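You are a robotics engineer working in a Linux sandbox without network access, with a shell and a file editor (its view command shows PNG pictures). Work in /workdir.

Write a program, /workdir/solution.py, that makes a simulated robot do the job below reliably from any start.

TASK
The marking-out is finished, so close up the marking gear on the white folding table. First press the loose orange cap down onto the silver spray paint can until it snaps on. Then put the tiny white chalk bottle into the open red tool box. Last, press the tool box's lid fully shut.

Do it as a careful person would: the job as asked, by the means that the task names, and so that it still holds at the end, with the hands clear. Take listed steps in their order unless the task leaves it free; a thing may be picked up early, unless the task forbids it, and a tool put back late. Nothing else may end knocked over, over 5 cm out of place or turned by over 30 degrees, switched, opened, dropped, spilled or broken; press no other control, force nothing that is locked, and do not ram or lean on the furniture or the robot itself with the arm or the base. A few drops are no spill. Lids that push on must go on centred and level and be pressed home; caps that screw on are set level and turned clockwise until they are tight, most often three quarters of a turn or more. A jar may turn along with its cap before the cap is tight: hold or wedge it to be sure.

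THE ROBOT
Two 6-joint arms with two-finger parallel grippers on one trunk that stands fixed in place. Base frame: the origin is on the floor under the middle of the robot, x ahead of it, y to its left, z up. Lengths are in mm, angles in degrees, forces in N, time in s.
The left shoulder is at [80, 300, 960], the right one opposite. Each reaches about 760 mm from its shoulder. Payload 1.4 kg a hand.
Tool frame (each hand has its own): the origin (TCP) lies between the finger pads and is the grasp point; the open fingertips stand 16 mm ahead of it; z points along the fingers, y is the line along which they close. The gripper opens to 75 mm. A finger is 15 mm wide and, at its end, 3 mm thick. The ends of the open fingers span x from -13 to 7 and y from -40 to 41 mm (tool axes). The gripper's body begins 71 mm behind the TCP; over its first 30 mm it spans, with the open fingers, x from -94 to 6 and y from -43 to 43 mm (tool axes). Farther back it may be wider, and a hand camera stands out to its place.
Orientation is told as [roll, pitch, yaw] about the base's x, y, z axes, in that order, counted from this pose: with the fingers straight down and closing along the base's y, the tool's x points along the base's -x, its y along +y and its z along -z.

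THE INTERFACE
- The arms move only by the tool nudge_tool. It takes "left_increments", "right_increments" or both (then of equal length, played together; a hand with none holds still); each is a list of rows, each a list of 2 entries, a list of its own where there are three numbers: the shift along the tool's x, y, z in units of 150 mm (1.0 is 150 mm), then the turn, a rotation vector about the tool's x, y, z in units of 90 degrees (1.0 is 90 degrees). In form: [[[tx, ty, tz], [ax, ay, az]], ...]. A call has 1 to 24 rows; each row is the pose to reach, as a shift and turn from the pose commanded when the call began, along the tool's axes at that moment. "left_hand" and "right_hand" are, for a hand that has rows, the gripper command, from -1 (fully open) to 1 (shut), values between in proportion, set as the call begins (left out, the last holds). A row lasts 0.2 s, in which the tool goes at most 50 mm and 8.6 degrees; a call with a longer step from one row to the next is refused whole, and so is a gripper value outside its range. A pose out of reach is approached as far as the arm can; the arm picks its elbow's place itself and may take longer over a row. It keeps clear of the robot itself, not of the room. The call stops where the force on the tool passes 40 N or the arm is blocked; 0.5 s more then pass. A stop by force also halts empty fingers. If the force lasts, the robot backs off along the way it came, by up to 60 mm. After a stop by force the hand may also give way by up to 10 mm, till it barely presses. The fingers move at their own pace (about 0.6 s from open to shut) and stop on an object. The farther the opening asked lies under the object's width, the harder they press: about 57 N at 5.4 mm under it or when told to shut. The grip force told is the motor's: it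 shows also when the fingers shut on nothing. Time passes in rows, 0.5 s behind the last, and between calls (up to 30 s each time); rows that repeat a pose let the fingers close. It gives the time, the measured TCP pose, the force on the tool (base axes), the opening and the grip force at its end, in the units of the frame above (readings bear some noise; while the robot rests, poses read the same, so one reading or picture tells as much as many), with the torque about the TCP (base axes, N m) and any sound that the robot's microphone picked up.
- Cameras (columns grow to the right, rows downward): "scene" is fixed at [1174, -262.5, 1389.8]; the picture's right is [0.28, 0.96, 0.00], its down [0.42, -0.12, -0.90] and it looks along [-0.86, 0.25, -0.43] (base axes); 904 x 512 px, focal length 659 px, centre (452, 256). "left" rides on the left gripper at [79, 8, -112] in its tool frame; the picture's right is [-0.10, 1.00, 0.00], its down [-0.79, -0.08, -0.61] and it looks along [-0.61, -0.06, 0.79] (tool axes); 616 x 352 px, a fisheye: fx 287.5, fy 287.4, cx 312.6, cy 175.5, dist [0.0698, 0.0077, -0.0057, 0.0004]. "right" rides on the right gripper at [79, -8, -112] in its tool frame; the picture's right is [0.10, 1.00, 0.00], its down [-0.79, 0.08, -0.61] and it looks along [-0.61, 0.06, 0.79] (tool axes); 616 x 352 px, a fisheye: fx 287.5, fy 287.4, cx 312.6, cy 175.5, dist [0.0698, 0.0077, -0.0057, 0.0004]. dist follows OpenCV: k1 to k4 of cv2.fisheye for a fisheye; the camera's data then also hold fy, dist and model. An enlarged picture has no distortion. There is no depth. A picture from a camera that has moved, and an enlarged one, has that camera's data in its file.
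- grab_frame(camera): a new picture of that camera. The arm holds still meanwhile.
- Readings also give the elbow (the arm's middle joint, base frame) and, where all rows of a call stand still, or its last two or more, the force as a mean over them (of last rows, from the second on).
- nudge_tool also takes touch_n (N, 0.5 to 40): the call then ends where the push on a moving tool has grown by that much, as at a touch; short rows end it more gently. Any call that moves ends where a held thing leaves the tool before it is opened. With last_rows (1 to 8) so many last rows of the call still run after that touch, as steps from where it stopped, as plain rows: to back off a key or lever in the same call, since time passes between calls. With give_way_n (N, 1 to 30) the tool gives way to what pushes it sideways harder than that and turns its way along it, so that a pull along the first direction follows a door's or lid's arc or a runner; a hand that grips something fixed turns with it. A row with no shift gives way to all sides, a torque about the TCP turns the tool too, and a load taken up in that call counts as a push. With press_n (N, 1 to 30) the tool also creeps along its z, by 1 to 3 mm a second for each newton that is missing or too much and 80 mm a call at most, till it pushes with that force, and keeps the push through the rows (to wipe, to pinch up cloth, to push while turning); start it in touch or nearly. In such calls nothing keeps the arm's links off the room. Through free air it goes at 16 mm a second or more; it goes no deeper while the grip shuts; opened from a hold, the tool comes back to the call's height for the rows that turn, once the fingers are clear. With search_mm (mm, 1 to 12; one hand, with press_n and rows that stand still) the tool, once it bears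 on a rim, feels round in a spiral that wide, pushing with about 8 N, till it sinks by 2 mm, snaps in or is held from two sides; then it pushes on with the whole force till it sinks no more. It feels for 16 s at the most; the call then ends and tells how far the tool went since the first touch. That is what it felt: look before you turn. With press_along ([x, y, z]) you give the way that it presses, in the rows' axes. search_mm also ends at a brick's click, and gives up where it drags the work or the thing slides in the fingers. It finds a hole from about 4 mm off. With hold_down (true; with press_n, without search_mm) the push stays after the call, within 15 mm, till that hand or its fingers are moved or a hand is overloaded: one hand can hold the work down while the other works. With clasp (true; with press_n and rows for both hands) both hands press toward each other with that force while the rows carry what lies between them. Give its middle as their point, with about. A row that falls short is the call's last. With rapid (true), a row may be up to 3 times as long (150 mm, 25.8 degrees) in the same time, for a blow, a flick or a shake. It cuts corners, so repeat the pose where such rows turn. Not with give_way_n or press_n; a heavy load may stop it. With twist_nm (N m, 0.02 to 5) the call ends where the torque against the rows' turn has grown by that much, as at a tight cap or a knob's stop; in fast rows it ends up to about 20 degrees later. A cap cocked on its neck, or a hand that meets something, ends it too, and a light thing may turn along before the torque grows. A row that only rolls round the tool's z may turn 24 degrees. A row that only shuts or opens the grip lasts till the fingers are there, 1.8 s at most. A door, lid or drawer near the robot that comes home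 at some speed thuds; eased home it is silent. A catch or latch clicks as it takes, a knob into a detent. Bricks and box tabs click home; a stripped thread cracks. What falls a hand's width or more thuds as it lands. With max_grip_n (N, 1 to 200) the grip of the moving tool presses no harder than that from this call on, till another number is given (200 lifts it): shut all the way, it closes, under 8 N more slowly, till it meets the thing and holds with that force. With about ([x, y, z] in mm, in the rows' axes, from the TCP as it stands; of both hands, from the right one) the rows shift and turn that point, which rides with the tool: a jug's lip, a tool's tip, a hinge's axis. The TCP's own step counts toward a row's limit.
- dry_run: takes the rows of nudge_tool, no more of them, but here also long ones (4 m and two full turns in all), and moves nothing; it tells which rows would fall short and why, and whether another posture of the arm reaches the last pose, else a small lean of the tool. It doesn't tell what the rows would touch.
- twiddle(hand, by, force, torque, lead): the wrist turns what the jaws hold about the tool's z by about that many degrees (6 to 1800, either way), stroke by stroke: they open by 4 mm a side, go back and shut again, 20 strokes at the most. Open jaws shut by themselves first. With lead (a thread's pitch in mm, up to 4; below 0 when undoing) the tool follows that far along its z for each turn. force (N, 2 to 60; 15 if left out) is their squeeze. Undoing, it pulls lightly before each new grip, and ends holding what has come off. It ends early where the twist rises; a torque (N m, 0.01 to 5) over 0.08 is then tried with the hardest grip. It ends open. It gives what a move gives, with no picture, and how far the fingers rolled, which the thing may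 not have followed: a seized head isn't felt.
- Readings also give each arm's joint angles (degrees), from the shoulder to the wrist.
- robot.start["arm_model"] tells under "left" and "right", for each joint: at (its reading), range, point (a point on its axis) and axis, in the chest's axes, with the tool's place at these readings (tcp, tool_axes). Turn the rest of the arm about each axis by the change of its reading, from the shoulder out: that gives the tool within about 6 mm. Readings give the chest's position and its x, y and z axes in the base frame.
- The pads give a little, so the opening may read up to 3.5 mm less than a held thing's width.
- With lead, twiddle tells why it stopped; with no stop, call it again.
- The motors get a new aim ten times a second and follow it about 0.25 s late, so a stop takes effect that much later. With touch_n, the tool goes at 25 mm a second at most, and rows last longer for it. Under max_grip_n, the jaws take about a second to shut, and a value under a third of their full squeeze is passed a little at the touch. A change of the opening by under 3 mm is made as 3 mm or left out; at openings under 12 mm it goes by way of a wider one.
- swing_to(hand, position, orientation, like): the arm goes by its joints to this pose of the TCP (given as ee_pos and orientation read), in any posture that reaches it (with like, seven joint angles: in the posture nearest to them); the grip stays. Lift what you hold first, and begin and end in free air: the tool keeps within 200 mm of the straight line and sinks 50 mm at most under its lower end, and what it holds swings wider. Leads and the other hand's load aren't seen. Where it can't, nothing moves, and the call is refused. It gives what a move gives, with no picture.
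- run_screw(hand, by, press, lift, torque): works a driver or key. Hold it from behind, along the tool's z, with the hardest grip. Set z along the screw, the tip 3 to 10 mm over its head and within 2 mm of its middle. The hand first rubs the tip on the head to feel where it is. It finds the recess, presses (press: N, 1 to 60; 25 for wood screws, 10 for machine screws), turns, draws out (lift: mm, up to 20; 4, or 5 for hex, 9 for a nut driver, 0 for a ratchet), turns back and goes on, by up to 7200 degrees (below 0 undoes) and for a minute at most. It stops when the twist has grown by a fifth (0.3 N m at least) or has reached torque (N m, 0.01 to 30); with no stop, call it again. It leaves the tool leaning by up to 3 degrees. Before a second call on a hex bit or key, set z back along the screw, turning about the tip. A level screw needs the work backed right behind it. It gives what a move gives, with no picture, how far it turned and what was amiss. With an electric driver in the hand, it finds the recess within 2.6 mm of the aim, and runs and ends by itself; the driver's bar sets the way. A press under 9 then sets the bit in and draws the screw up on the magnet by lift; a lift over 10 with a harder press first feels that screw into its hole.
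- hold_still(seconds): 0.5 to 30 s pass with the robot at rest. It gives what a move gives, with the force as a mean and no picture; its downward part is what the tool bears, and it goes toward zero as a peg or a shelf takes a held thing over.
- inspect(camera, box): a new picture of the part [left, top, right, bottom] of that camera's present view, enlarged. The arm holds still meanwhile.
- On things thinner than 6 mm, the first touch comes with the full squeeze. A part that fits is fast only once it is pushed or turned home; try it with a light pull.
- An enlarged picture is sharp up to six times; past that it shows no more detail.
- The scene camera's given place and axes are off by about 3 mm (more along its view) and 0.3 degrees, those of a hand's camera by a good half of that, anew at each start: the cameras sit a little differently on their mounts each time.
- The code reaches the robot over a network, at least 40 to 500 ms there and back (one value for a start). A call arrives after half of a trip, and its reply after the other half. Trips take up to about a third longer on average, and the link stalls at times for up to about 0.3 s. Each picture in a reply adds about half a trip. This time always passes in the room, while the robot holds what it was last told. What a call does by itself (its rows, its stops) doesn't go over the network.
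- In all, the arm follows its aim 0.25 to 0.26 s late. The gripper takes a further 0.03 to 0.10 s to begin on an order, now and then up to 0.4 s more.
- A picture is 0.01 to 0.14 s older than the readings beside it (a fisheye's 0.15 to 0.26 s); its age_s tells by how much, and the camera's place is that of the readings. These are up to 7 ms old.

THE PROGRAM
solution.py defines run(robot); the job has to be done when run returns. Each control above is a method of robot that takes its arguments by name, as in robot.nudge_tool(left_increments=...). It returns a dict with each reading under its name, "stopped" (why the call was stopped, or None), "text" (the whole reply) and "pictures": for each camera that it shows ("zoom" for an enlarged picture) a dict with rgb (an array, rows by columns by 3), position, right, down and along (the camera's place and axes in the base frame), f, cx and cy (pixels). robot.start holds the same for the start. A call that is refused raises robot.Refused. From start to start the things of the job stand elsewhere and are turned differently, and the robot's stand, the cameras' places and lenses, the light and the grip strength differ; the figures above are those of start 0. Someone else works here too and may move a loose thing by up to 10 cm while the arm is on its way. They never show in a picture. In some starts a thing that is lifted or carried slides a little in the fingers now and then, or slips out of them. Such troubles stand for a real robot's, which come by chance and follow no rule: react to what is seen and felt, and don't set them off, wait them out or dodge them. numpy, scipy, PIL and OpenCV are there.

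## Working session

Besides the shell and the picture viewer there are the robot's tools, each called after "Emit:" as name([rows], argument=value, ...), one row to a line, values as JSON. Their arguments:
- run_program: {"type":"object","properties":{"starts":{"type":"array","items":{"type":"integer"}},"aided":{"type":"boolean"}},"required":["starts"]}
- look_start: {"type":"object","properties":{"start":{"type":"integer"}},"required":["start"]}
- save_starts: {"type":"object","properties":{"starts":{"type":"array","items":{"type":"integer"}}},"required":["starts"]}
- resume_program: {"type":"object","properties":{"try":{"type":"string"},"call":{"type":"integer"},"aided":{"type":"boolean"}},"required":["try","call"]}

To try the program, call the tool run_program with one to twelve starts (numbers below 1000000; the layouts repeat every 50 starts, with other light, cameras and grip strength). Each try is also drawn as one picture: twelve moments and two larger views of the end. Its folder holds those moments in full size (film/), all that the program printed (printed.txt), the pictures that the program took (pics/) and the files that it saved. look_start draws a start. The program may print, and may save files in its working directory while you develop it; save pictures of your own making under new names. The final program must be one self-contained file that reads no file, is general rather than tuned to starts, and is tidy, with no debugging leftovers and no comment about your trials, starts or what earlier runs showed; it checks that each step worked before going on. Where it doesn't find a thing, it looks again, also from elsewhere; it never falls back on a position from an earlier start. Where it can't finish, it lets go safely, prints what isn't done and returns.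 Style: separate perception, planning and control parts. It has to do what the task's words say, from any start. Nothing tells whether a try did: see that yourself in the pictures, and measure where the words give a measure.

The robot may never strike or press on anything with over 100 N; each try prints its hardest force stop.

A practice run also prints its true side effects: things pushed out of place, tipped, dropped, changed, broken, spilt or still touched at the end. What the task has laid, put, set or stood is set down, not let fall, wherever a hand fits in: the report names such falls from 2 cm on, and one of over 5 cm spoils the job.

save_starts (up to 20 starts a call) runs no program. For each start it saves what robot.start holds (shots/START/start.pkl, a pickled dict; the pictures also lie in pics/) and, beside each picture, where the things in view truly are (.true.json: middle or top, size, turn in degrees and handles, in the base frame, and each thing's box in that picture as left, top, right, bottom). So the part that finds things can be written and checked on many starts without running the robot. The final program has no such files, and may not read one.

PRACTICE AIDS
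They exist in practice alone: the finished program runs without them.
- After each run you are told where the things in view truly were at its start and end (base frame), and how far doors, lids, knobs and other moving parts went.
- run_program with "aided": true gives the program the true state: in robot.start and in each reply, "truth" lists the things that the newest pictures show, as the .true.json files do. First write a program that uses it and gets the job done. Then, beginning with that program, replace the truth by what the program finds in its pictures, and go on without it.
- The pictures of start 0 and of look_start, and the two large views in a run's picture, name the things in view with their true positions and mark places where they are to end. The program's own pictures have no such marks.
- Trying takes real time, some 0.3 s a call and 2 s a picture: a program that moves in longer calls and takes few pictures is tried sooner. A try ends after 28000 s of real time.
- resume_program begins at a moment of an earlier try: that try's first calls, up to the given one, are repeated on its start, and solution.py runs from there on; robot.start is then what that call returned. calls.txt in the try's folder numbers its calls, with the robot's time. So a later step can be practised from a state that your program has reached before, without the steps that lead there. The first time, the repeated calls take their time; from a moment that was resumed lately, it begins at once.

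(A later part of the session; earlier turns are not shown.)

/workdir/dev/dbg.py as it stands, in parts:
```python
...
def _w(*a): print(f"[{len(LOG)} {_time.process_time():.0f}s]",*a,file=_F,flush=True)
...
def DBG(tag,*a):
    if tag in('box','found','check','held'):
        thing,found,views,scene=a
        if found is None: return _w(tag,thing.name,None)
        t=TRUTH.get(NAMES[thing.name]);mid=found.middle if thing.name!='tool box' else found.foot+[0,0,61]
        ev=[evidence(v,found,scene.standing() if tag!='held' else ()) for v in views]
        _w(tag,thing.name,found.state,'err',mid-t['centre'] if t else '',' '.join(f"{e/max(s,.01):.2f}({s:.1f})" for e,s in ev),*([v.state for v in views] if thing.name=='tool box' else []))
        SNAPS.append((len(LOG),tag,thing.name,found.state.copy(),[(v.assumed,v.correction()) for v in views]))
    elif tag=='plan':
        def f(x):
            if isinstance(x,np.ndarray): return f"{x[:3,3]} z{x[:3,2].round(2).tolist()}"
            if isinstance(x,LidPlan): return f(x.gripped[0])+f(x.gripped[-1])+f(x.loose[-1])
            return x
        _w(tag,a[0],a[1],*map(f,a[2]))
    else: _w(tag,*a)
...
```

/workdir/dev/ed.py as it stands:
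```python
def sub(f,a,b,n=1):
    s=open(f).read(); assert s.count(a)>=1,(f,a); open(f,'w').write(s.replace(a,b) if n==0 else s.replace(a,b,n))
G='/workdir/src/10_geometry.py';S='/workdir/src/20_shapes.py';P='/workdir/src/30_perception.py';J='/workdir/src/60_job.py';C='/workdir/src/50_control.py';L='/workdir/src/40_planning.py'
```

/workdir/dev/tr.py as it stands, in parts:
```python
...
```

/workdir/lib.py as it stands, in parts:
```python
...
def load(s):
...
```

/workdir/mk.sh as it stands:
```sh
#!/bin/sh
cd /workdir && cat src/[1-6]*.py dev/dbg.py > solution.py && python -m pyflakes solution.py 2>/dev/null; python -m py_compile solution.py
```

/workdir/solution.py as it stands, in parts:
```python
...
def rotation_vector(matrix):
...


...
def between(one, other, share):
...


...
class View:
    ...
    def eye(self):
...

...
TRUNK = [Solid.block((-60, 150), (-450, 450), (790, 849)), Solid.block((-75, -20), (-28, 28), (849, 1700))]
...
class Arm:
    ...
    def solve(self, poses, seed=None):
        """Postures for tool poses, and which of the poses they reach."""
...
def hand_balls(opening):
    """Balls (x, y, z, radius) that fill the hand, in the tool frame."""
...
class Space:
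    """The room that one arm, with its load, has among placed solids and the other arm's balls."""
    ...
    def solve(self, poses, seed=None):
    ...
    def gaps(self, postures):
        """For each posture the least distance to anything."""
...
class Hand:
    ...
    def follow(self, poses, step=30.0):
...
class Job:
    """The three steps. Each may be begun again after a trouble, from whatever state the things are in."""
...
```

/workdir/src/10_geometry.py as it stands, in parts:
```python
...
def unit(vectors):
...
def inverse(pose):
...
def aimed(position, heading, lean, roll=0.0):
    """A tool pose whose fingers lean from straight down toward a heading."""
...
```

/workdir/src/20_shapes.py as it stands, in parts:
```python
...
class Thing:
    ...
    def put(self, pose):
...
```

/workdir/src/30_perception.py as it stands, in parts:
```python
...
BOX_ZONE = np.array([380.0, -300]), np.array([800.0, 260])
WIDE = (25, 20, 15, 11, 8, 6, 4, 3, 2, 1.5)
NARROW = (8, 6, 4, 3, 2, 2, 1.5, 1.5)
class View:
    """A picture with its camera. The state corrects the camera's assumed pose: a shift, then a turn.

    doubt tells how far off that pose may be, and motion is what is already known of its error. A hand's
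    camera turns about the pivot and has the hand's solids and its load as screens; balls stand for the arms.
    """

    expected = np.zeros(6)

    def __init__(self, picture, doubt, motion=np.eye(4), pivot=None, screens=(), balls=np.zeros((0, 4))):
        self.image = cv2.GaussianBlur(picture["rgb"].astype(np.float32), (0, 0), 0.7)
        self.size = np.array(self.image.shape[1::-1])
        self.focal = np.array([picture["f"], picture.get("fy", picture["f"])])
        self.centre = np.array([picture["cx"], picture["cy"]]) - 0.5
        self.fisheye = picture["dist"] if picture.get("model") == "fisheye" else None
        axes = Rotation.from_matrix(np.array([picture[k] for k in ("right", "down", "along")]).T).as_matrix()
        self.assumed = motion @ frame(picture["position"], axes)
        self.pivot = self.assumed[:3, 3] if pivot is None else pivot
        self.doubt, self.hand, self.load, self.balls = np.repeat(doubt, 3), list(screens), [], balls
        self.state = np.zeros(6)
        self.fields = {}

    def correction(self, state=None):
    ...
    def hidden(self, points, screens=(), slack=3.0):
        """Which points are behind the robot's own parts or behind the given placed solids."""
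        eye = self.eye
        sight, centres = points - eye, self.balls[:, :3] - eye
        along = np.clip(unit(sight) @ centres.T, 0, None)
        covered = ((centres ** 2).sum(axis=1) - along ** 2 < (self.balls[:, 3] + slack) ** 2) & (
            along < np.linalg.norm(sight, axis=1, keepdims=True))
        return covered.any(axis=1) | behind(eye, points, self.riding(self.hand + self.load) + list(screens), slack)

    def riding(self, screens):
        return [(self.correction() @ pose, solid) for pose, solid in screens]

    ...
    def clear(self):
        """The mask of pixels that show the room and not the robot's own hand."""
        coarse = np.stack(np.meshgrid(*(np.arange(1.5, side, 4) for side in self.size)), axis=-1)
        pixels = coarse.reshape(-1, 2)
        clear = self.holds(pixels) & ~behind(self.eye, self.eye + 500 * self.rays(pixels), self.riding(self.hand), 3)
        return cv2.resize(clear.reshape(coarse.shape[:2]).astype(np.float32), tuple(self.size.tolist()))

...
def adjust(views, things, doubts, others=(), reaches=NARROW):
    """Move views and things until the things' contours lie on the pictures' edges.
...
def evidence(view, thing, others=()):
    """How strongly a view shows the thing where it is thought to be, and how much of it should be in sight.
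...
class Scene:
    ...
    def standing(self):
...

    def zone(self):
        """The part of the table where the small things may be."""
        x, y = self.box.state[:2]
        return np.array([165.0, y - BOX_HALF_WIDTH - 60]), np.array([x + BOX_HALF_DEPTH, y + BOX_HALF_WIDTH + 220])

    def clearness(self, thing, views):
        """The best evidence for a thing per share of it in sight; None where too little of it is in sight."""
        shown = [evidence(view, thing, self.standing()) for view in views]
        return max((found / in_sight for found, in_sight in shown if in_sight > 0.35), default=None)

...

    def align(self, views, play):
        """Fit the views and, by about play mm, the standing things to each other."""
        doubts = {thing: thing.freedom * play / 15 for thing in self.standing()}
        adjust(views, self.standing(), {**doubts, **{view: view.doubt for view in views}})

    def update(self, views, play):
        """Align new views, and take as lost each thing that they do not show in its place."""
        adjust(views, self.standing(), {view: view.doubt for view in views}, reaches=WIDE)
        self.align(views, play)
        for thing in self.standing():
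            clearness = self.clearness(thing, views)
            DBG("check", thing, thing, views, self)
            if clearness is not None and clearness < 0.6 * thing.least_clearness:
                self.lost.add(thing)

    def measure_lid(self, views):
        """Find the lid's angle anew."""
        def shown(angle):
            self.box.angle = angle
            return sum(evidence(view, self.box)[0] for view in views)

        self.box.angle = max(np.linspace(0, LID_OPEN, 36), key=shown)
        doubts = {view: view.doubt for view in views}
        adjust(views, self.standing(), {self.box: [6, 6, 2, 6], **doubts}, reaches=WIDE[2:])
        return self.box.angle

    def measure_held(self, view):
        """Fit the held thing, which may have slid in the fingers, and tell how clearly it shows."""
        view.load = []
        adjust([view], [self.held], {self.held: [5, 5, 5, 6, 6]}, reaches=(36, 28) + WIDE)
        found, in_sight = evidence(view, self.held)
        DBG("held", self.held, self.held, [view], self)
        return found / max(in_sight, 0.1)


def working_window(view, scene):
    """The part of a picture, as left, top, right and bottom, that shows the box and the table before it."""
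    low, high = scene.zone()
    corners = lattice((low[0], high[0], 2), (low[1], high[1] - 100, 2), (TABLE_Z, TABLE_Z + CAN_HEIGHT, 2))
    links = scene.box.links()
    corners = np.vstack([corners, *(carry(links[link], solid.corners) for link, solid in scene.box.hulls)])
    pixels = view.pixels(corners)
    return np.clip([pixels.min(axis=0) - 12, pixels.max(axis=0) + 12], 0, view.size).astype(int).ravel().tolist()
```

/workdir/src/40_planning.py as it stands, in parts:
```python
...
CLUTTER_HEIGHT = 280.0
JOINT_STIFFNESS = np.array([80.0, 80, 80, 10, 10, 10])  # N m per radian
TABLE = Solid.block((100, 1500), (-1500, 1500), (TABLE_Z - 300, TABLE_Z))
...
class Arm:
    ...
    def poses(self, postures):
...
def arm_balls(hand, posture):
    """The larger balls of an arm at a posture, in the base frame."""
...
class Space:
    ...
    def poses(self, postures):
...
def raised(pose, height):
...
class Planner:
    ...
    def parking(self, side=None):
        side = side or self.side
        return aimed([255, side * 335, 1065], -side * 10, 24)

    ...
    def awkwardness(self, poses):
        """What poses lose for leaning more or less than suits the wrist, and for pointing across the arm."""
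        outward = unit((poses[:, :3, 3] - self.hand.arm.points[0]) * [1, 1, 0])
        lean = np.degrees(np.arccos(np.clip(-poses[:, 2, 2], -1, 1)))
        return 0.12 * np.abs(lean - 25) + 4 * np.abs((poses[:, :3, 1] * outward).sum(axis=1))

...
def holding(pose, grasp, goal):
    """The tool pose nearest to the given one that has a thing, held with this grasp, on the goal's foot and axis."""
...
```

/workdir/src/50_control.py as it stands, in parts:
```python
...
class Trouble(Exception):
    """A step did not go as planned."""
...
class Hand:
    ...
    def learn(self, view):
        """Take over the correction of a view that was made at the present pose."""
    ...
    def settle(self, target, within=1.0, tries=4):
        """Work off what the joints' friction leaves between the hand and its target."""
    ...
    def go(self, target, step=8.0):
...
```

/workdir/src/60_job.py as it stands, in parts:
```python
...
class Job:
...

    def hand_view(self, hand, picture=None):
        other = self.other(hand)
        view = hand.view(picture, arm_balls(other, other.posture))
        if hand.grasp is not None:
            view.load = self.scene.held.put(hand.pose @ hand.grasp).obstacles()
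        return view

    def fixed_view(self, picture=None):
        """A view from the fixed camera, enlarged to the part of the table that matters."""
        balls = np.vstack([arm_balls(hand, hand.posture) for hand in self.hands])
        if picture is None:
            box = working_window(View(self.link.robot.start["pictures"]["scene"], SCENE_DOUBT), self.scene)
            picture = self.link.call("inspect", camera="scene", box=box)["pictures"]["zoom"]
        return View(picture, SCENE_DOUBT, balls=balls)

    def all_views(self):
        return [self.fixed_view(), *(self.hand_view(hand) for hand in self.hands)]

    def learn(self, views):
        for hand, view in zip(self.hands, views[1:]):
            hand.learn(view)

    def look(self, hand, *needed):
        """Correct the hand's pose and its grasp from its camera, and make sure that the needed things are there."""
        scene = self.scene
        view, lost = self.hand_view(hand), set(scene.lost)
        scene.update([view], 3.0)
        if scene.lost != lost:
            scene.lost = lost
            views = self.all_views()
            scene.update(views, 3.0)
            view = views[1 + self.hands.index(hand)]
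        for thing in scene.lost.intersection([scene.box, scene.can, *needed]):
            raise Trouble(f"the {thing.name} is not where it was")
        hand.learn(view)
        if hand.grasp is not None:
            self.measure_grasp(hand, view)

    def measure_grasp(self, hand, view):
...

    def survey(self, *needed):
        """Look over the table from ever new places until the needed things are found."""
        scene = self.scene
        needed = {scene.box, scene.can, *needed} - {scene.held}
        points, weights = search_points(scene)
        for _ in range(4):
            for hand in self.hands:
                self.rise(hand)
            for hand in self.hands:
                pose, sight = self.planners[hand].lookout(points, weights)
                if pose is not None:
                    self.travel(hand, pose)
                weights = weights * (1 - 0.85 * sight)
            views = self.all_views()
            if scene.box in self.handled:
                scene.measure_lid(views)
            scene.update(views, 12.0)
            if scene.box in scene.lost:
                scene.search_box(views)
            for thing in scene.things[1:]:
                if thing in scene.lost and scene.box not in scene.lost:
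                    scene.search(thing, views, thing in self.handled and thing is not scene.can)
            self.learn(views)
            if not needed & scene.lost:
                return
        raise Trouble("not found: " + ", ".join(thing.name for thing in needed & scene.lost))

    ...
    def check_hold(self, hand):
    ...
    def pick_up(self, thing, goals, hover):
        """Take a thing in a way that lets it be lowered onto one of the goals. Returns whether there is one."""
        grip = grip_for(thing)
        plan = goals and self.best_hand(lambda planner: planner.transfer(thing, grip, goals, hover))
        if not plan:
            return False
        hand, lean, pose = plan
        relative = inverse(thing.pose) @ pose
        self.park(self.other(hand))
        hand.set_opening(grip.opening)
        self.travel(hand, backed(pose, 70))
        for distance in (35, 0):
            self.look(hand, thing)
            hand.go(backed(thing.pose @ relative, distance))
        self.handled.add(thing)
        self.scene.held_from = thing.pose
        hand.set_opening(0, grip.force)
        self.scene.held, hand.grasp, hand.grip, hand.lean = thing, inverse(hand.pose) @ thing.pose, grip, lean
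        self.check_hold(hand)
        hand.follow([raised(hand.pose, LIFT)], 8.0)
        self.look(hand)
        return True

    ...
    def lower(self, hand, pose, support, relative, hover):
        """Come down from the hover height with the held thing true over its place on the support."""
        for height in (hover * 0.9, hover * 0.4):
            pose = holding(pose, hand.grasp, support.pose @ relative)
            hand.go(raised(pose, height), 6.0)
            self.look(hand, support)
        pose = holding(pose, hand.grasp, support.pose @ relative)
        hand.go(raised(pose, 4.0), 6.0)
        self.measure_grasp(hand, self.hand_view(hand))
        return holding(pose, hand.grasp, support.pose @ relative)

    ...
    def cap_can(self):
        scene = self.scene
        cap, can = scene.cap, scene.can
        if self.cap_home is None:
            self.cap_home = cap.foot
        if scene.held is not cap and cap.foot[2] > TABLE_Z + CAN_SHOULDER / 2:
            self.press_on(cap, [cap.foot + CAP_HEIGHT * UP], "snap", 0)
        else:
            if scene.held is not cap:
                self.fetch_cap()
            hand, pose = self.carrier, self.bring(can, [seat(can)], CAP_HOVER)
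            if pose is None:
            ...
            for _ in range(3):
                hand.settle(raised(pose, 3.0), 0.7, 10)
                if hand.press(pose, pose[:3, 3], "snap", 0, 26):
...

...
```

```bash
cd /workdir; cat > dev/p1.py <<'E'
exec(open('/workdir/dev/ed.py').read())
sub(L,"aimed([255, side * 335, 1065], -side * 10, 24)","aimed([260, side * 325, 1065], -side * 15, 32)")
sub(L,'''        """What poses lose for leaning more or less than suits the wrist, and for pointing across the arm."""''',
'''        """What poses lose for an unsuitable lean, for pointing across the arm, and for a steep view of the work."""''')
sub(L,'''        return 0.12 * np.abs(lean - 25) + 4 * np.abs((poses[:, :3, 1] * outward).sum(axis=1))''',
'''        sight = np.degrees(np.arccos(np.clip(-poses[:, 2, :3] @ LINE_OF_SIGHT, -1, 1)))
        return (0.12 * np.abs(lean - 25) + 4 * np.abs((poses[:, :3, 1] * outward).sum(axis=1))
                + 0.25 * np.maximum(50 - sight, 0))''')
sub(L,"JOINT_STIFFNESS =","LINE_OF_SIGHT = unit(np.array([-79.0, 0, 112]))  # from a hand's camera to its fingertips, in the tool frame\nJOINT_STIFFNESS =")
sub(P,"has the hand's solids and its load as screens","has the hand's solids as screens")
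sub(P,"self.doubt, self.hand, self.load, self.balls = np.repeat(doubt, 3), list(screens), [], balls","self.doubt, self.own_screens, self.balls = np.repeat(doubt, 3), screens, balls")
sub(P,"self.riding(self.hand + self.load)","self.hand_screens()")
sub(P,"self.riding(self.hand)","self.hand_screens()")
sub(P,"""    def riding(self, screens):
        return [(self.correction() @ pose, solid) for pose, solid in screens]""","""    def hand_screens(self):
        return [(self.correction() @ pose, solid) for pose, solid in self.own_screens]""")
sub(P,"""    def zone(self):""","""    def carried(self):
        return [] if self.held is None else [self.held]

    def zone(self):""")
sub(P,"shown = [evidence(view, thing, self.standing()) for view in views]","shown = [evidence(view, thing, self.standing() + self.carried()) for view in views]")
sub(P,"""    def align(self, views, play):
        \"\"\"Fit the views and, by about play mm, the standing things to each other.\"\"\"
        doubts = {thing: thing.freedom * play / 15 for thing in self.standing()}
        adjust(views, self.standing(), {**doubts, **{view: view.doubt for view in views}})
""","""    def doubts(self, views, play):
        \"\"\"Freedom for the views, and of about play mm for the standing things.\"\"\"
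        return {**{thing: thing.freedom * play / 15 for thing in self.standing()}, **{view: view.doubt for view in views}}

    def align(self, views, play):
        adjust(views, self.standing(), self.doubts(views, play), self.carried())
""")
sub(P,"adjust(views, self.standing(), {view: view.doubt for view in views}, reaches=WIDE)","adjust(views, self.standing(), self.doubts(views, 0), self.carried(), WIDE)")
s=open(P).read()
a=s.index("    def measure_held(self, view):"); b=s.index("def working_window")
s=s[:a]+'''    def measure_held(self, own, views):
        """Fit the held thing, which may have slid in the fingers, in its hand's view, and then in all views.

        Returns whether its hand's view shows it clearly.
        """
        fits = [copy.deepcopy(self.held) for _ in range(3)]
        for thing, reaches in zip(fits, (NARROW, WIDE[2:], (36, 28) + WIDE)):
            adjust([own], [thing], {thing: HELD_DOUBT}, reaches=reaches)
        best = max(fits, key=lambda thing: evidence(own, thing)[0])
        DBG("held", self.held, best, [own], self)
        if (self.clearness(best, [own], others=()) or 0) < best.least_clearness:
            return False
        self.held.state = best.state
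        adjust(views, [*self.standing(), self.held], {self.held: HELD_DOUBT, **self.doubts(views, 3.0)}, reaches=WIDE[2:])
        DBG("joint", self.held, self.held, views, self)
        return True


'''+s[b:]
open(P,'w').write(s)
sub(P,"""        if (self.clearness(best, [own], others=()) or 0) < best.least_clearness:
""","""        found, in_sight = evidence(own, best)
        if found < best.least_clearness * max(in_sight, 0.3):
""")
sub(P,"WIDE = (25","HELD_DOUBT = (5.0, 5.0, 5.0, 5.0, 5.0)\nWIDE = (25")
sub(P,"""        doubts = {view: view.doubt for view in views}
        adjust(views, self.standing(), {self.box: [6, 6, 2, 6], **doubts}, reaches=WIDE[2:])""","""        adjust(views, self.standing(), {**self.doubts(views, 0), self.box: [6, 6, 2, 6]}, reaches=WIDE[2:])""")

s=open(J).read()
a=s.index("    def hand_view(self, hand"); b=s.index("    def fixed_view")
s=s[:a]+'''    def hand_view(self, hand, picture=None):
        other = self.other(hand)
        return hand.view(picture, arm_balls(other, other.posture))

'''+s[b:]
a=s.index("    def learn(self, views):"); b=s.index("    def survey(self")
s=s[:a]+'''    def learn(self, views):
        """Correct the hands' poses, and the grasp of a held thing, from views that have been aligned."""
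        scene, hand = self.scene, self.carrier
        if hand is not None:
            own = views[1 + self.hands.index(hand)]
            scene.held.put(own.correction() @ hand.pose @ hand.grasp)
            if scene.measure_held(own, views):
                hand.grasp = inverse(own.correction() @ hand.pose) @ scene.held.pose
        for hand, view in zip(self.hands, views[1:]):
            hand.learn(view)

    def look(self, *needed):
        """Bring all that is known up to date, and make sure that the needed things are where they were."""
        scene, views = self.scene, self.all_views()
        scene.update(views, 3.0)
        for thing in scene.lost.intersection([scene.box, scene.can, *needed]):
            raise Trouble(f"the {thing.name} is not where it was")
        self.learn(views)

'''+s[b:]
s=s.replace("""    def all_views(self):
        return""","""    def all_views(self):
        hand = self.carrier
        if hand is not None:
            self.check_hold(hand)
            self.scene.held.put(hand.pose @ hand.grasp)
        return""")
s=s.replace("self.look(hand, ","self.look(").replace("self.look(hand)","self.look()")
s=s.replace("""        for height in (hover * 0.9, hover * 0.4):
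            pose = holding(pose, hand.grasp, support.pose @ relative)
            hand.go(raised(pose, height), 6.0)
            self.look(support)
        pose = holding(pose, hand.grasp, support.pose @ relative)
        hand.go(raised(pose, 4.0), 6.0)
        self.measure_grasp(hand, self.hand_view(hand))
""","""        for height in (hover, hover / 2, 6.0):
            pose = holding(pose, hand.grasp, support.pose @ relative)
            hand.go(raised(pose, height), 6.0)
            self.look(support)
""")
s=s.replace("hand.settle(raised(pose, 3.0), 0.7, 10)","hand.settle(raised(pose, 5.0), 0.7, 10)")
open(J,'w').write(s)
D='/workdir/dev/dbg.py'
sub(D,"if tag in('box','found','check','held'):","if tag in('box','found','check','held','joint'):")
sub(D,"scene.standing() if tag!='held' else ()","scene.standing()+scene.carried() if tag!='held' else ()")
sub(D,"""        SNAPS.append""","""        if tag=='joint' and thing.name=='cap' and t and 'marking paint can' in TRUTH: _w('   relative err',(mid-t['centre'])-(scene.can.middle-TRUTH['marking paint can']['centre']),'true off',np.array(t['centre'])-TRUTH['marking paint can']['centre'])
        SNAPS.append""")
E
python dev/p1.py; ./mk.sh
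```

```text
(no output)
```

Emit:
run_program(starts=[1,5,6], aided=true)

```text
start 1: the program ran to its end; ended at 252 s after 132 calls; force stops 0; side effects: none; picture: runs/019_start1/film.png
truly, at the start (base frame, mm): marking paint can middle [352.0, 231.0, 842.0], turned -159.0 degrees; chalk bottle middle [193.0, 17.0, 777.0], turned -71.0 degrees; tool box middle [530.0, 60.0, 801.0], turned -90.0 degrees; tool box lid middle [705.0, 60.0, 957.0], turned to 105.0 degrees (shut 0.0, open 105.0); marking paint cap middle [260.0, 200.0, 768.0], turned 0.0 degrees; white screw carton middle [472.0, -415.0, 875.0], turned -4.0 degrees; delivery note middle [420.0, 440.0, 740.0], its own corners [[346.0, 281.0, 740.0], [552.0, 325.0, 740.0], [494.0, 599.0, 740.0], [288.0, 555.0, 740.0]], 100% lying open; ceiling clip box middle [364.0, -706.0, 752.0], turned 10.0 degrees; power load box middle [485.0, -665.0, 802.0], turned 8.0 degrees; travel mug lid middle [600.0, 565.0, 938.0], turned 0.0 degrees; drive pin box middle [475.0, -675.0, 760.0], turned 52.0 degrees; travel mug middle [600.0, 565.0, 833.0], turned 0.0 degrees
truly, at the end (base frame, mm): marking paint can middle [352.0, 231.0, 842.0], turned -159.0 degrees; chalk bottle middle [193.0, 17.0, 777.0], turned -71.0 degrees; tool box middle [530.0, 60.0, 801.0], turned -90.0 degrees; tool box lid middle [705.0, 60.0, 957.0], turned to 105.0 degrees (shut 0.0, open 105.0); marking paint cap middle [260.0, 200.0, 768.0], turned 0.0 degrees; white screw carton middle [472.0, -415.0, 875.0], turned -4.0 degrees; delivery note middle [420.0, 440.0, 740.0], its own corners [[346.0, 281.0, 740.0], [552.0, 325.0, 740.0], [494.0, 599.0, 740.0], [288.0, 555.0, 740.0]], 100%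 lying open; travel mug lid middle [600.0, 565.0, 938.0], turned 0.0 degrees
truly, parts that move: tool box lid turns from 0 (shut) to 105 (open) degrees: 105 at the start, 105 to 105 on the way, 105 at the end; orange carton back flap turns from 0 (shut) to 200 (open) degrees: 118 at the start, 118 to 118 on the way, 118 at the end; site radio volume dial turns from 0 (shut) to 120 (open) degrees: 0 at the start, 0 to 0 on the way, 0 at the end
cap_can: the left arm stopped: out of reach
cap_can: the left arm stopped: out of reach
cap_can: the left arm stopped: out of reach
cap_can: the left arm stopped: out of reach
cap_can: the left arm stopped: out of reach
cap_can: the left arm stopped: out of reach
Stopped: it went wrong too often. Not done: press the cap onto the can; put the chalk bottle into the tool box; press the lid shut.

start 5: the program ran to its end; ended at 307 s after 179 calls; force stops 0; side effects: none; picture: runs/019_start5/film.png
truly, at the start (base frame, mm): marking paint can middle [360.0, 130.0, 842.0], turned -131.0 degrees; chalk bottle middle [270.0, -44.0, 777.0], turned -168.0 degrees; tool box middle [530.0, 10.0, 801.0], turned -90.0 degrees; tool box lid middle [705.0, 10.0, 957.0], turned to 105.0 degrees (shut 0.0, open 105.0); delivery note middle [420.0, 390.0, 740.0], its own corners [[346.0, 231.0, 740.0], [552.0, 275.0, 740.0], [494.0, 549.0, 740.0], [288.0, 505.0, 740.0]], 100% lying open; marking paint cap middle [260.0, 150.0, 768.0], turned 0.0 degrees; white screw carton middle [472.0, -465.0, 875.0], turned -4.0 degrees; travel mug lid middle [600.0, 515.0, 938.0], turned 0.0 degrees; travel mug middle [600.0, 515.0, 833.0], turned 0.0 degrees; orange carton back flap middle [744.0, -440.0, 918.0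], turned to 118.0 degrees (shut 0.0, open 200.0); anchor box middle [810.0, 270.0, 777.0], turned -12.0 degrees; small grey table middle [575.0, -570.0, 370.0], turned 0.0 degrees
truly, at the end (base frame, mm): marking paint can middle [359.0, 132.0, 842.0], turned -136.0 degrees; tool box middle [524.0, 11.0, 801.0], turned -92.0 degrees; tool box lid middle [523.0, 11.0, 907.0], turned to -0.0 degrees (shut 0.0, open 105.0); marking paint cap middle [359.0, 132.0, 933.0], turned -14.0 degrees; white screw carton middle [472.0, -465.0, 875.0], turned -4.0 degrees; delivery note middle [420.0, 390.0, 740.0], its own corners [[346.0, 231.0, 740.0], [552.0, 275.0, 740.0], [494.0, 549.0, 740.0], [288.0, 505.0, 740.0]], 100% lying open; travel mug lid middle [600.0, 515.0, 938.0], turned 0.0 degrees
truly, parts that move: tool box lid turns from 0 (shut) to 105 (open) degrees: 105 at the start, -0 to 105 on the way, -0 at the end; orange carton back flap turns from 0 (shut) to 200 (open) degrees: 118 at the start, 118 to 118 on the way, 118 at the end; site radio volume dial turns from 0 (shut) to 120 (open) degrees: 0 at the start, 0 to 0 on the way, 0 at the end; site radio tuning dial turns from 0 (shut) to 180 (open) degrees: 0 at the start, 0 to 0 on the way, 0 at the end

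start 6: the program ran to its end; ended at 269 s after 160 calls; force stops 0; side effects: none; picture: runs/019_start6/film.png
truly, at the start (base frame, mm): marking paint can middle [367.0, 79.0, 842.0], turned 25.0 degrees; chalk bottle middle [358.0, -44.0, 777.0], turned 132.0 degrees; tool box middle [530.0, -40.0, 801.0], turned -90.0 degrees; tool box lid middle [705.0, -40.0, 957.0], turned to 105.0 degrees (shut 0.0, open 105.0); delivery note middle [420.0, 340.0, 740.0], its own corners [[346.0, 181.0, 740.0], [552.0, 225.0, 740.0], [494.0, 499.0, 740.0], [288.0, 455.0, 740.0]], 100% lying open; marking paint cap middle [260.0, 100.0, 768.0], turned 0.0 degrees; travel mug lid middle [600.0, 465.0, 938.0], turned 0.0 degrees; travel mug middle [600.0, 465.0, 833.0], turned 0.0 degrees; white screw carton middle [472.0, -515.0, 875.0], turned -4.0 degrees; anchor box middle [810.0, 220.0, 777.0], turned -12.0 degrees; orange carton back flap middle [744.0, -490.0, 918.0], turned to 118.0 degrees (shut 0.0, open 200.0); folding plan table middle [578.0, 667.0, 370.0], turned 0.0 degrees
truly, at the end (base frame, mm): marking paint can middle [367.0, 79.0, 842.0], turned 25.0 degrees; tool box middle [529.0, -39.0, 801.0], turned -90.0 degrees; tool box lid middle [528.0, -39.0, 907.0], turned to -0.0 degrees (shut 0.0, open 105.0); marking paint cap middle [367.0, 79.0, 933.0], turned -30.0 degrees; delivery note middle [420.0, 340.0, 740.0], its own corners [[346.0, 181.0, 740.0], [552.0, 225.0, 740.0], [494.0, 499.0, 740.0], [288.0, 455.0, 740.0]], 100% lying open; white screw carton middle [472.0, -515.0, 875.0], turned -4.0 degrees; travel mug lid middle [600.0, 465.0, 938.0], turned 0.0 degrees; travel mug middle [600.0, 465.0, 833.0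], turned 0.0 degrees
truly, parts that move: tool box lid turns from 0 (shut) to 105 (open) degrees: 105 at the start, -0 to 105 on the way, -0 at the end; orange carton back flap turns from 0 (shut) to 200 (open) degrees: 118 at the start, 118 to 118 on the way, 118 at the end; site radio volume dial turns from 0 (shut) to 120 (open) degrees: 0 at the start, 0 to 0 on the way, 0 at the end
```

```bash
cd /workdir; cat > dbg.sh <<'E'
#!/bin/sh
# usage: dbg.sh run pattern
for d in /workdir/runs/$1*; do echo "== $d"; grep -E "$2" $d/debug.txt | cut -c1-${3:-150}; done
E
chmod +x dbg.sh; ./dbg.sh 019 "relative|EVENT|plan|joint b|end|press" 120
```

```text
== /workdir/runs/019_start1
[7 42s] plan left [11.6, 9.0] 10 [261.6 198.6 778. ] z[-0.09, -0.15, -0.98]
[26 51s] plan left [11.6, 9.5] 10 [258.  197.1 778. ] z[-0.09, -0.15, -0.98]
[46 60s] plan left [12.1, 8.9] 10 [258.3 196.7 778. ] z[-0.09, -0.15, -0.98]
[68 69s] plan left [11.8, 9.8] 10 [258.7 195.2 778. ] z[-0.09, -0.15, -0.98]
[92 81s] plan left [11.8, 9.2] 10 [257.8 195.8 778. ] z[-0.09, -0.15, -0.98]
[113 95s] plan left [11.7, 9.9] 10 [258.6 195.2 778. ] z[-0.09, -0.15, -0.98]
[132 99s] end
== /workdir/runs/019_start5
[8 43s] plan right [11.0, 14.0] 30 [259.9 144.4 778. ] z[0.13, 0.48, -0.87]
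[28 51s]    relative err [-0.   0.6  1.1] true off [-99.  13. -58.]
[33 54s]    relative err [-0.4  0.3  1.2] true off [  0.   2. 135.]
[41 56s]    relative err [0.1 0.8 0.3] true off [ -2.   0. 152.]
[46 59s]    relative err [-0.7  0.2  1. ] true off [  2.   0. 117.]
[52 62s]    relative err [-0.4 -0.7  1.4] true off [ 1.  0. 96.]
[63 62s] press 2.0 [-0.6 -0.1  1.4] 
[64 62s] press 5.0 [-0.1 -0.8  0.5] 
[65 62s] press 8.0 [-1.1 -0.5 -0.6] 
[66 62s] press 11.0 [-1.4 -0.6 -1.7] 
[67 62s] EVENT snap None
[67 62s] press 14.0 [-1.4 -1.  -3.4] snap
[73 68s] plan left [28.8, 28.5] 40 [270.6 -57.2 782. ] z[0.17, -0.62, -0.77]
[94 78s] joint bottle [262.6 -53.3 755.5  -1.1   0.7] err [ -3.9 -14.5   0. ] 0.57(0.5) 0.60(0.9) 0.36(0.4)
[99 82s] joint bottle [530.3 -70.9 768.6   0.4   0.5] err [ -0.3 -14.1  -0.9] 0.51(0.6) 0.48(0.9) 0.30(0.6)
[106 84s] joint bottle [531.8 -68.2 770.4  -0.1  -0.1] err [ -0.2 -14.1  -1.1] 0.46(0.6) 0.47(0.9) 0.36(0.6)
[114 87s] joint bottle [532.  -68.4 756.3  -0.5  -0.2] err [ -0.1 -14.1  -1.2] 0.50(0.6) 0.50(0.9) 0.29(0.3)
[120 89s] joint bottle [531.3 -66.8 751.3  -0.2   0.3] err [  0.4 -14.6  -1.2] 0.47(0.6) 0.49(0.9) 0.32(0.3)
[126 92s] plan right [10.1, 34.3] [ 679.1 -198.3 1018.5] z[0.91, 0.0, -0.42][ 552.9 -198.4  999.7] z[1.0, 0.0, -0.03][ 3
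[142 95s] EVENT click None
[149 99s] plan right [32.2, 32.7] [447.7 -60.4 938. ] z[0.34, 0.25, -0.91]
[162 101s] press 2.0 [1.4 0.2 1.8] click
[163 101s] press 5.0 [ 0.9 -0.2  0.5] click
[164 101s] press 8.0 [-0.2  0.6  0.2] click
[165 101s] press 11.0 [ 0.1 -0.1 -0.8] click
[166 101s] press 14.0 [-0.8 -0.3 -1.9] click
[179 107s] end
== /workdir/runs/019_start6
[8 39s] plan right [18.4, 20.9] 30 [266.9  96.1 778. ] z[0.13, 0.48, -0.87]
[30 46s]    relative err [-0.3 -0.2  1.5] true off [-110.   19.  -56.]
[35 48s]    relative err [0.6 0.3 0.5] true off [ -2.   4. 146.]
[40 51s]    relative err [0.1 0.7 0.1] true off [  0.  -1. 144.]
[48 53s]    relative err [-0.2  0.5  1. ] true off [  1.   0. 118.]
[52 56s]    relative err [-0.   0.7  0.6] true off [ 0. -1. 99.]
[57 56s] press 2.0 [-0.2 -0.   1. ] 
[58 56s] press 5.0 [-0.6 -0.   0.5] 
[59 56s] press 8.0 [-0.7 -0.1 -0.3] 
[60 56s] press 11.0 [-0.4 -0.6 -0.8] 
[61 56s] EVENT snap None
[61 56s] press 14.0 [-0.7 -0.9 -2.2] snap
[67 63s] plan right [14.6, 26.9] 50 [364.8 -55.2 782. ] z[0.66, 0.38, -0.64]
[85 70s] joint bottle [360.4 -58.8 757.7  -0.1  -0.7] err [  5.9 -10.8   0.2] 0.33(0.6) 0.26(0.8) 0.35(0.9)
[90 73s] joint bottle [537.9  73.  769.7   1.   -0.2] err [ 6.8 -7.7  1.2] 0.56(0.1) 0.23(0.4) 0.54(0.9)
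[95 78s] joint bottle [541.1  74.8 770.4   1.4  -0.2] err [ 6.  -7.1  1.9] 0.44(0.1) 0.19(0.3) 0.50(0.9)
[103 80s] joint bottle [540.5  76.4 756.2   0.1  -0.3] err [ 6.3 -6.6  1.7] 0.00(0.0) 0.15(0.1) 0.52(0.9)
[108 83s] joint bottle [539.6  75.5 752.8   0.   -0.1] err [ 6.6 -7.5  1.3] 0.00(0.0) 0.11(0.1) 0.52(0.9)
[114 85s] plan right [17.8, 33.0] [ 688.4 -249.9 1018.5] z[0.91, 0.0, -0.42][ 562.2 -250.4  999.7] z[1.0, 0.0, 0.09][ 38
[127 87s] EVENT click None
[133 91s] plan right [32.3, 32.7] [ 463.7 -110.5  938. ] z[0.37, 0.21, -0.91]
[143 93s] press 2.0 [-2.3 -0.5  1.7] click
[144 93s] press 5.0 [-2.6 -0.3  1.2] click
[145 93s] press 8.0 [-2.3 -0.8  1.1] click
[146 93s] press 11.0 [-2.5 -0.5  0.6] click
[147 93s] press 14.0 [-2.9 -0.2  0. ] click
[160 97s] end
```

```bash
cd /workdir; python - <<'E'
import pickle,re
st,log=pickle.load(open('/workdir/runs/019_start1/log.pkl','rb'))
for i,(n,a,r) in enumerate(log,1):
    if 'out of reach' in r['text']: print(i,[l for l in r['text'].split('\n') if 'reach' in l],r['left_joint angles'],r['left_ee_pos'],a)
print(st['arm_model']['left']['range'])
E
python dev/tr.py 019_start1 left 8 20; grep -E "check (tool|can)" runs/019_start5/debug.txt | cut -c1-250 | head -30
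```

```text
19 ["left hand out of reach, approached as far as the arm can: row 4 (row 4: the arm would meet the robot's body; short by 5.0 mm and 0.0 degrees)"] [29.2, 5.7, 0.0, 145.3, 27.9, 77.2, -90.0] [257.4, 196.9, 791.7] {'left_increments': [5, [[0.015276759208919561, -0.0038124606223345838, 0.22606681998328365], [2.7577822760783254e-05, -0.003111710973965881, -0.003884075389144023]]]}
38 ["left hand out of reach, approached as far as the arm can: row 4 (row 4: the arm would meet the robot's body; short by 8.0 mm and 0.0 degrees)"] [29.0, 6.2, 0.0, 145.0, 28.2, 77.1, -90.0] [256.8, 197.8, 790.7] {'left_increments': [5, [[0.008383174427933777, -0.0031661272931612907, 0.2368164538540236], [-0.001202554530943033, -0.005841775934621877, -0.0012015846181598958]]]}
60 ["left hand out of reach, approached as far as the arm can: row 4 (row 4: the arm would meet the robot's body; short by 7.0 mm and 0.0 degrees)"] [28.9, 5.8, 0.0, 145.2, 28.0, 77.1, -90.0] [256.9, 197.8, 791.5] {'left_increments': [5, [[0.0018295424517787257, -0.03231557802131192, 0.255619118224353], [0.0030052537871725496, -0.0015082100369965441, -0.008530689472952317]]]}
84 ["left hand out of reach, approached as far as the arm can: row 5 (row 5: the arm would meet the robot's body; short by 10.0 mm and 0.0 degrees)"] [29.5, 6.0, 0.0, 145.1, 28.0, 77.2, -89.4] [256.1, 195.7, 791.3] {'left_increments': [6, [[-0.004267423852997088, -0.03561247448010837, 0.26458495733073734], [-0.0001323585343378746, -0.010427762073138598, -0.005126794596989026]]]}
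105 ["left hand out of reach, approached as far as the arm can: row 4 (row 4: the arm would meet the robot's body; short by 5.0 mm and 0.0 degrees)"] [28.9, 6.5, 0.0, 145.1, 27.8, 77.0, -90.0] [256.9, 197.6, 789.6] {'left_increments': [5, [[0.017527523733892186, -0.011326998861952688, 0.23848151248170096], [0.0010686933634406976, -0.005012888711791364, -0.00458185856331349]]]}
129 ["left hand out of reach, approached as far as the arm can: row 4 (row 4: the arm would meet the robot's body; short by 8.0 mm and 0.0 degrees)"] [29.3, 5.7, 0.0, 145.3, 27.9, 77.3, -89.4] [256.7, 197.1, 791.8] {'left_increments': [5, [[0.006546314685144239, -0.033912861571736244, 0.2625314056864568], [0.004543328600689394, -0.006509814433556069, -0.003859990177149592]]]}
[[-148.0, 173.0], [-88.0, 118.0], [0.0, 0.0], [2.0, 175.0], [-88.0, 88.0], [2.0, 178.0], [-118.0, 118.0]]
8 nudge_ -> [ 199.6  140.1 1008.9] [ 0.1 -4.3 -0.1] F[ 1.2 -0.9  1.1] w75.0 t52.2  
9 nudge_ 1 [0 0 0] [0 0 0] -> [ 199.5  140.1 1008.9] [ 0.1 -4.3 -0.1] F[ 1.8 -0.9  0.8] w75.0 t53.0  
10 nudge_ 19 [-50.1  74.3 170.8] [ 15.6  -0.4 119. ] -> [264.6 216.1 845.6] [  -2.    -8.5 -119.5] F[ 4.9 -3.7  0.2] w75.0 t57.6  
11 inspec 
12 grab_f 
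13 grab_f 
14 nudge_ 5 [-9.8  1.4 34.6] [-2.8 -3.8 -0.2] -> [258.5 202.9 813.1] [   1.   -12.4 -119.4] F[ 4.1 -1.  -0.9] w75.0 t61.7  
15 nudge_ 1 [-1.3  0.   1.6] [ 0.1 -0.2  0. ] -> [257.2 201.6 811.4] [   0.8  -12.7 -119.3] F[-1.4  1.   2.3] w75.0 t62.4  
16 inspec 
17 grab_f 
18 grab_f 
19 nudge_ 5 [ 2.3 -0.6 33.9] [ 0.  -0.3 -0.3] -> [257.4 196.9 791.7] [   1.2  -12.8 -119.5] F[0.  0.6 2.7] w75.0 t65.9  
20 nudge_ 11 [ -47.5    5.3 -209.4] [-19.5   1.1   4.4] -> [ 257.7  196.5 1000.1] [  20.5  -11.4 -123.6] F[ 0.2  0.1 -2.6] w75.0 t68.8  
[8 13s] check tool box [534.7  -1.2   0.4 105. ] err [  4.7 -11.2   0. ] 0.76(0.9) 0.67(0.1) 0.62(0.1) [ 0.3  2.9  1.5 -0.5  0.4  0. ] [ 0.  -2.1 -0.2  1.8  0.6 -6.8] [-0.9 -4.8 -2.7 -6.2  2.4 -0.7]
[15 46s] check tool box [533.4   0.2   0.1 105. ] err [ 3.4 -9.8  0. ] 0.75(0.9) 0.86(0.5) 0.72(0.2) [-0.2  5.4  3.  -0.4  0.1 -0.2] [-1.5  2.2 -2.2 -1.8  0.2 -1.1] [  1.9 -12.3 -12.3   0.2   1.   -1.2]
[15 46s] check can [360.4 126.1 740.    0.    0. ] err [ 0.4 -3.9  0.5] 0.66(1.0) 0.48(0.9) 0.56(0.5)
[21 48s] check tool box [532.9   1.4  -0.  105. ] err [ 2.9 -8.6  0. ] 0.70(0.9) 0.87(0.4) 0.73(0.1) [-0.4  2.2  3.1 -0.3 -0.2 -0.3] [0.3 0.4 0.3 0.  0.  0. ] [ 0.9 -4.1 -0.8 -0.2 -0.1  2. ]
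[21 48s] check can [360.2 128.6 740.    0.    0. ] err [ 1.2 -4.4  0.5] 0.64(0.9) 0.46(0.9) 0.63(0.5)
[28 49s] check tool box [532.6  -0.9   0.2 105. ] err [  2.6 -10.9   0. ] 0.77(0.9) 0.86(0.4) 0.96(0.0) [ 0.1  5.7  2.2 -0.5  0.2 -0.2] [ 0.1 -1.5 -1.6 -0.1 -0.1 -0.1] [ 0.2  1.3  0.5 -0.6  0.9 -0.6]
[28 50s] check can [359.3 127.9 740.    0.    0. ] err [ 0.3 -5.1  0.5] 0.67(0.9) 0.44(0.8) 0.65(0.5)
[33 53s] check tool box [533.1  -2.4   0.3 105. ] err [  3.1 -12.4   0. ] 0.78(0.9) 0.86(0.5) 0.87(0.3) [ 0.4  4.   3.  -0.5  0.3 -0.1] [-0.6 -1.6  1.4  0.1  0.2  0.2] [ 0.3  2.1  0.2 -0.2 -1.  -0.4]
[33 53s] check can [359.5 125.4 740.    0.    0. ] err [ 0.5 -7.6  0.5] 0.71(0.9) 0.56(0.9) 0.73(0.3)
[41 55s] check tool box [533.7  -3.6   0.4 105. ] err [  3.7 -13.6   0. ] 0.78(0.9) 0.86(0.5) 0.88(0.3) [ 0.6  2.8  3.5 -0.4  0.3 -0.1] [-0.4 -1.   0.4  0.  -0.   0.1] [-1.6  0.2 -0.2  0.1 -0.2  0.3]
[41 56s] check can [360.  123.7 740.    0.    0. ] err [ 1.  -9.3  0.5] 0.68(0.9) 0.55(1.0) 0.66(0.2)
[46 58s] check tool box [534.1  -3.9   0.4 105. ] err [  4.1 -13.9   0. ] 0.78(0.9) 0.87(0.5) 0.86(0.3) [ 0.5  2.5  4.  -0.4  0.3 -0.1] [-0.5 -0.4  0.3 -0.   0.   0.1] [ 0.1 -0.8  0.2  0.   0.2  0.1]
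[46 58s] check can [360.2 123.  740.    0.    0. ] err [  1.2 -10.    0.5] 0.73(0.8) 0.53(0.8) 0.79(0.3)
[52 60s] check tool box [534.   -4.5   0.5 105. ] err [  4.  -14.5   0. ] 0.78(0.9) 0.87(0.5) 0.93(0.3) [ 0.2  2.3  4.2 -0.4  0.3 -0.1] [-0.4 -0.2  0.  -0.   0.   0. ] [ 0.7 -1.2 -1.1  0.2 -0.2 -0. ]
[52 61s] check can [359.9 122.2 740.    0.    0. ] err [ 0.9 -9.8  0.5] 0.73(0.5) 0.46(0.5) 0.73(0.1)
[73 64s] check tool box [533.7  -4.8   0.4 105. ] err [  3.7 -14.8   0. ] 0.77(0.9) 0.76(0.6) 0.84(0.3) [ 0.2  0.6  2.5 -0.5  0.3 -0.1] [-1.   0.3 -3.  -0.2 -0.3  0.1] [-0.5 -0.4 -0.7  0.1 -0.3  0.3]
[73 64s] check can [360.  121.5 740.    0.    0. ] err [  1.  -10.5   0.5] 0.72(0.5) 0.46(0.5) 0.69(0.1)
[81 72s] check tool box [530.6  -5.2   0.1 105. ] err [  0.6 -15.2   0. ] 0.76(0.9) 0.79(0.3) 0.86(0.7) [ 0.2  1.7  0.4 -0.6  0.3 -0.3] [ 9.7 -5.3 -1.5  0.8 -0.6 -0.7] [ 2.1  2.8  3.2  2.4 -1.   0.3]
[81 72s] check can [357.2 123.5 740.    0.    0. ] err [-1.8 -8.5  0.5] 0.72(0.5) 0.00(0.0) 0.14(0.3)
[87 74s] check tool box [530.3  -3.9   0.1 105. ] err [  0.3 -13.9   0. ] 0.76(0.9) 0.77(0.3) 0.86(0.7) [ 0.2  1.6  1.2 -0.5  0.4 -0.2] [ 0.4 -1.6 -0.9  0.7 -0.3  1.1] [ 1.7  1.9  2.3 -0.1  0.4  0. ]
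[87 74s] check can [356.6 123.2 740.    0.    0. ] err [-2.4 -8.8  0.5] 0.70(0.5) 0.00(0.0) 0.31(0.1)
[94 76s] check tool box [530.5  -3.9   0.2 105. ] err [  0.5 -13.9   0. ] 0.76(0.9) 0.65(0.3) 0.87(0.6) [-0.9  1.5  2.  -0.5  0.3 -0.2] [ 0.1 -0.9  0.6  0.   0.6 -0.2] [ 0.1 -0.5  0.4 -0.1 -0.1  0.1]
[94 76s] check can [357.1 123.4 740.    0.    0. ] err [-1.9 -8.6  0.5] 0.72(0.5) 0.00(0.0) 0.50(0.1)
[99 80s] check tool box [530.5  -4.    0.1 105. ] err [  0.5 -14.    0. ] 0.75(0.8) 0.00(0.0) 0.86(0.6) [-1.2 -0.2  2.2 -0.4  0.3 -0.2] [0. 0. 0. 0. 0. 0.] [ 1.   0.4 -0.5  0.1  0.2 -0.1]
[99 80s] check can [357.2 122.2 740.    0.    0. ] err [-1.8 -9.8  0.5] 0.77(0.5) 0.00(0.0) 0.46(0.5)
[106 83s] check tool box [530.8  -2.5   0.1 105. ] err [  0.8 -12.5   0. ] 0.72(0.8) 0.00(0.0) 0.87(0.6) [-1.4 -0.6  2.5 -0.4  0.2 -0.2] [0. 0. 0. 0. 0. 0.] [ 0.6  0.1 -0.6  0.1 -0.   0. ]
[106 83s] check can [357.6 122.8 740.    0.    0. ] err [-1.4 -9.2  0.5] 0.77(0.5) 0.00(0.0) 0.49(0.5)
[114 85s] check tool box [531.2  -2.1   0.1 105. ] err [  1.2 -12.1   0. ] 0.71(0.8) 0.00(0.0) 0.90(0.5) [-1.3 -0.8  2.6 -0.4  0.2 -0.2] [0. 0. 0. 0. 0. 0.] [ 0.8  0.  -0.7  0.1 -0.   0.1]
[114 86s] check can [357.9 122.8 740.    0.    0. ] err [-1.1 -9.2  0.5] 0.77(0.5) 0.00(0.0) 0.49(0.5)
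[120 88s] check tool box [531.6  -1.7   0.1 105. ] err [  1.6 -11.7   0. ] 0.71(0.8) 0.00(0.0) 0.89(0.5) [-1.2 -0.7  3.  -0.4  0.2 -0.2] [0. 0. 0. 0. 0. 0.] [ 0.5  0.3 -0.7  0.1 -0.   0. ]
```

```bash
cd /workdir; cat > dev/x_probe.py <<'E'

def run(robot):
    import pickle
    job=Job(robot); out=[]; rng=np.random.default_rng(1)
    hand=job.hands[0]
    hand.follow([aimed([280,250,1000],0,15)])
    for k in range(140):
        side=hand.side
        x=rng.uniform(170,290); y=rng.uniform(-50,330); hd=rng.uniform(-130,130); ln=rng.uniform(-25,45)
        top=aimed([x,y,930],hd,ln); end=aimed([x,y,760],hd,ln)
        q,ok=hand.arm.solve([top,end])
        if not ok.all(): continue
        sp=Space(hand.arm,np.eye(4),hand_balls(75),[(np.eye(4),s) for s in TRUNK])
        g=sp.gaps(q)
        if g[0]<25 or g[1]>40: continue
        P=[between(hand.command,top,s) for s in (.33,.66,1)]+[between(top,end,s) for s in np.linspace(0,1,18)[1:]]
        rows=[[(s[:3,3]/150).tolist(),(rotation_vector(s[:3,:3])/90).tolist()] for s in inverse(hand.command)@np.array(P)]
        try: r=robot.dry_run(left_increments=rows)
        except robot.Refused as e: print(e); continue
        qq,_=hand.arm.solve(P[2:])
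        out.append((x,y,hd,ln,r['text'],sp.gaps(qq),qq))
    pickle.dump(out,open('probe.pkl','wb'))
E
cat src/[1-6]*.py dev/x_probe.py > solution.py
```

```text
(no output)
```

Emit:
run_program(starts=[1])

```text
start 1: the program ran to its end; ended at 8 s after 75 calls; force stops 0; side effects: none; picture: runs/020_start1/film.png
truly, at the start (base frame, mm): marking paint can middle [352.0, 231.0, 842.0], turned -159.0 degrees; chalk bottle middle [193.0, 17.0, 777.0], turned -71.0 degrees; tool box middle [530.0, 60.0, 801.0], turned -90.0 degrees; tool box lid middle [705.0, 60.0, 957.0], turned to 105.0 degrees (shut 0.0, open 105.0); marking paint cap middle [260.0, 200.0, 768.0], turned 0.0 degrees; white screw carton middle [472.0, -415.0, 875.0], turned -4.0 degrees; delivery note middle [420.0, 440.0, 740.0], its own corners [[346.0, 281.0, 740.0], [552.0, 325.0, 740.0], [494.0, 599.0, 740.0], [288.0, 555.0, 740.0]], 100% lying open; ceiling clip box middle [364.0, -706.0, 752.0], turned 10.0 degrees; power load box middle [485.0, -665.0, 802.0], turned 8.0 degrees; travel mug lid middle [600.0, 565.0, 938.0], turned 0.0 degrees; drive pin box middle [475.0, -675.0, 760.0], turned 52.0 degrees; travel mug middle [600.0, 565.0, 833.0], turned 0.0 degrees
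truly, at the end (base frame, mm): marking paint can middle [352.0, 231.0, 842.0], turned -159.0 degrees; chalk bottle middle [193.0, 17.0, 777.0], turned -71.0 degrees; tool box middle [530.0, 60.0, 801.0], turned -90.0 degrees; tool box lid middle [705.0, 60.0, 957.0], turned to 105.0 degrees (shut 0.0, open 105.0); marking paint cap middle [260.0, 200.0, 768.0], turned 0.0 degrees; white screw carton middle [472.0, -415.0, 875.0], turned -4.0 degrees; delivery note middle [420.0, 440.0, 740.0], its own corners [[346.0, 281.0, 740.0], [552.0, 325.0, 740.0], [494.0, 599.0, 740.0], [288.0, 555.0, 740.0]], 100% lying open; ceiling clip box middle [364.0, -706.0, 752.0], turned 10.0 degrees; power load box middle [485.0, -665.0, 802.0], turned 8.0 degrees; drive pin box middle [475.0, -675.0, 760.0], turned 52.0 degrees
truly, parts that move: tool box lid turns from 0 (shut) to 105 (open) degrees: 105 at the start, 105 to 105 on the way, 105 at the end
```

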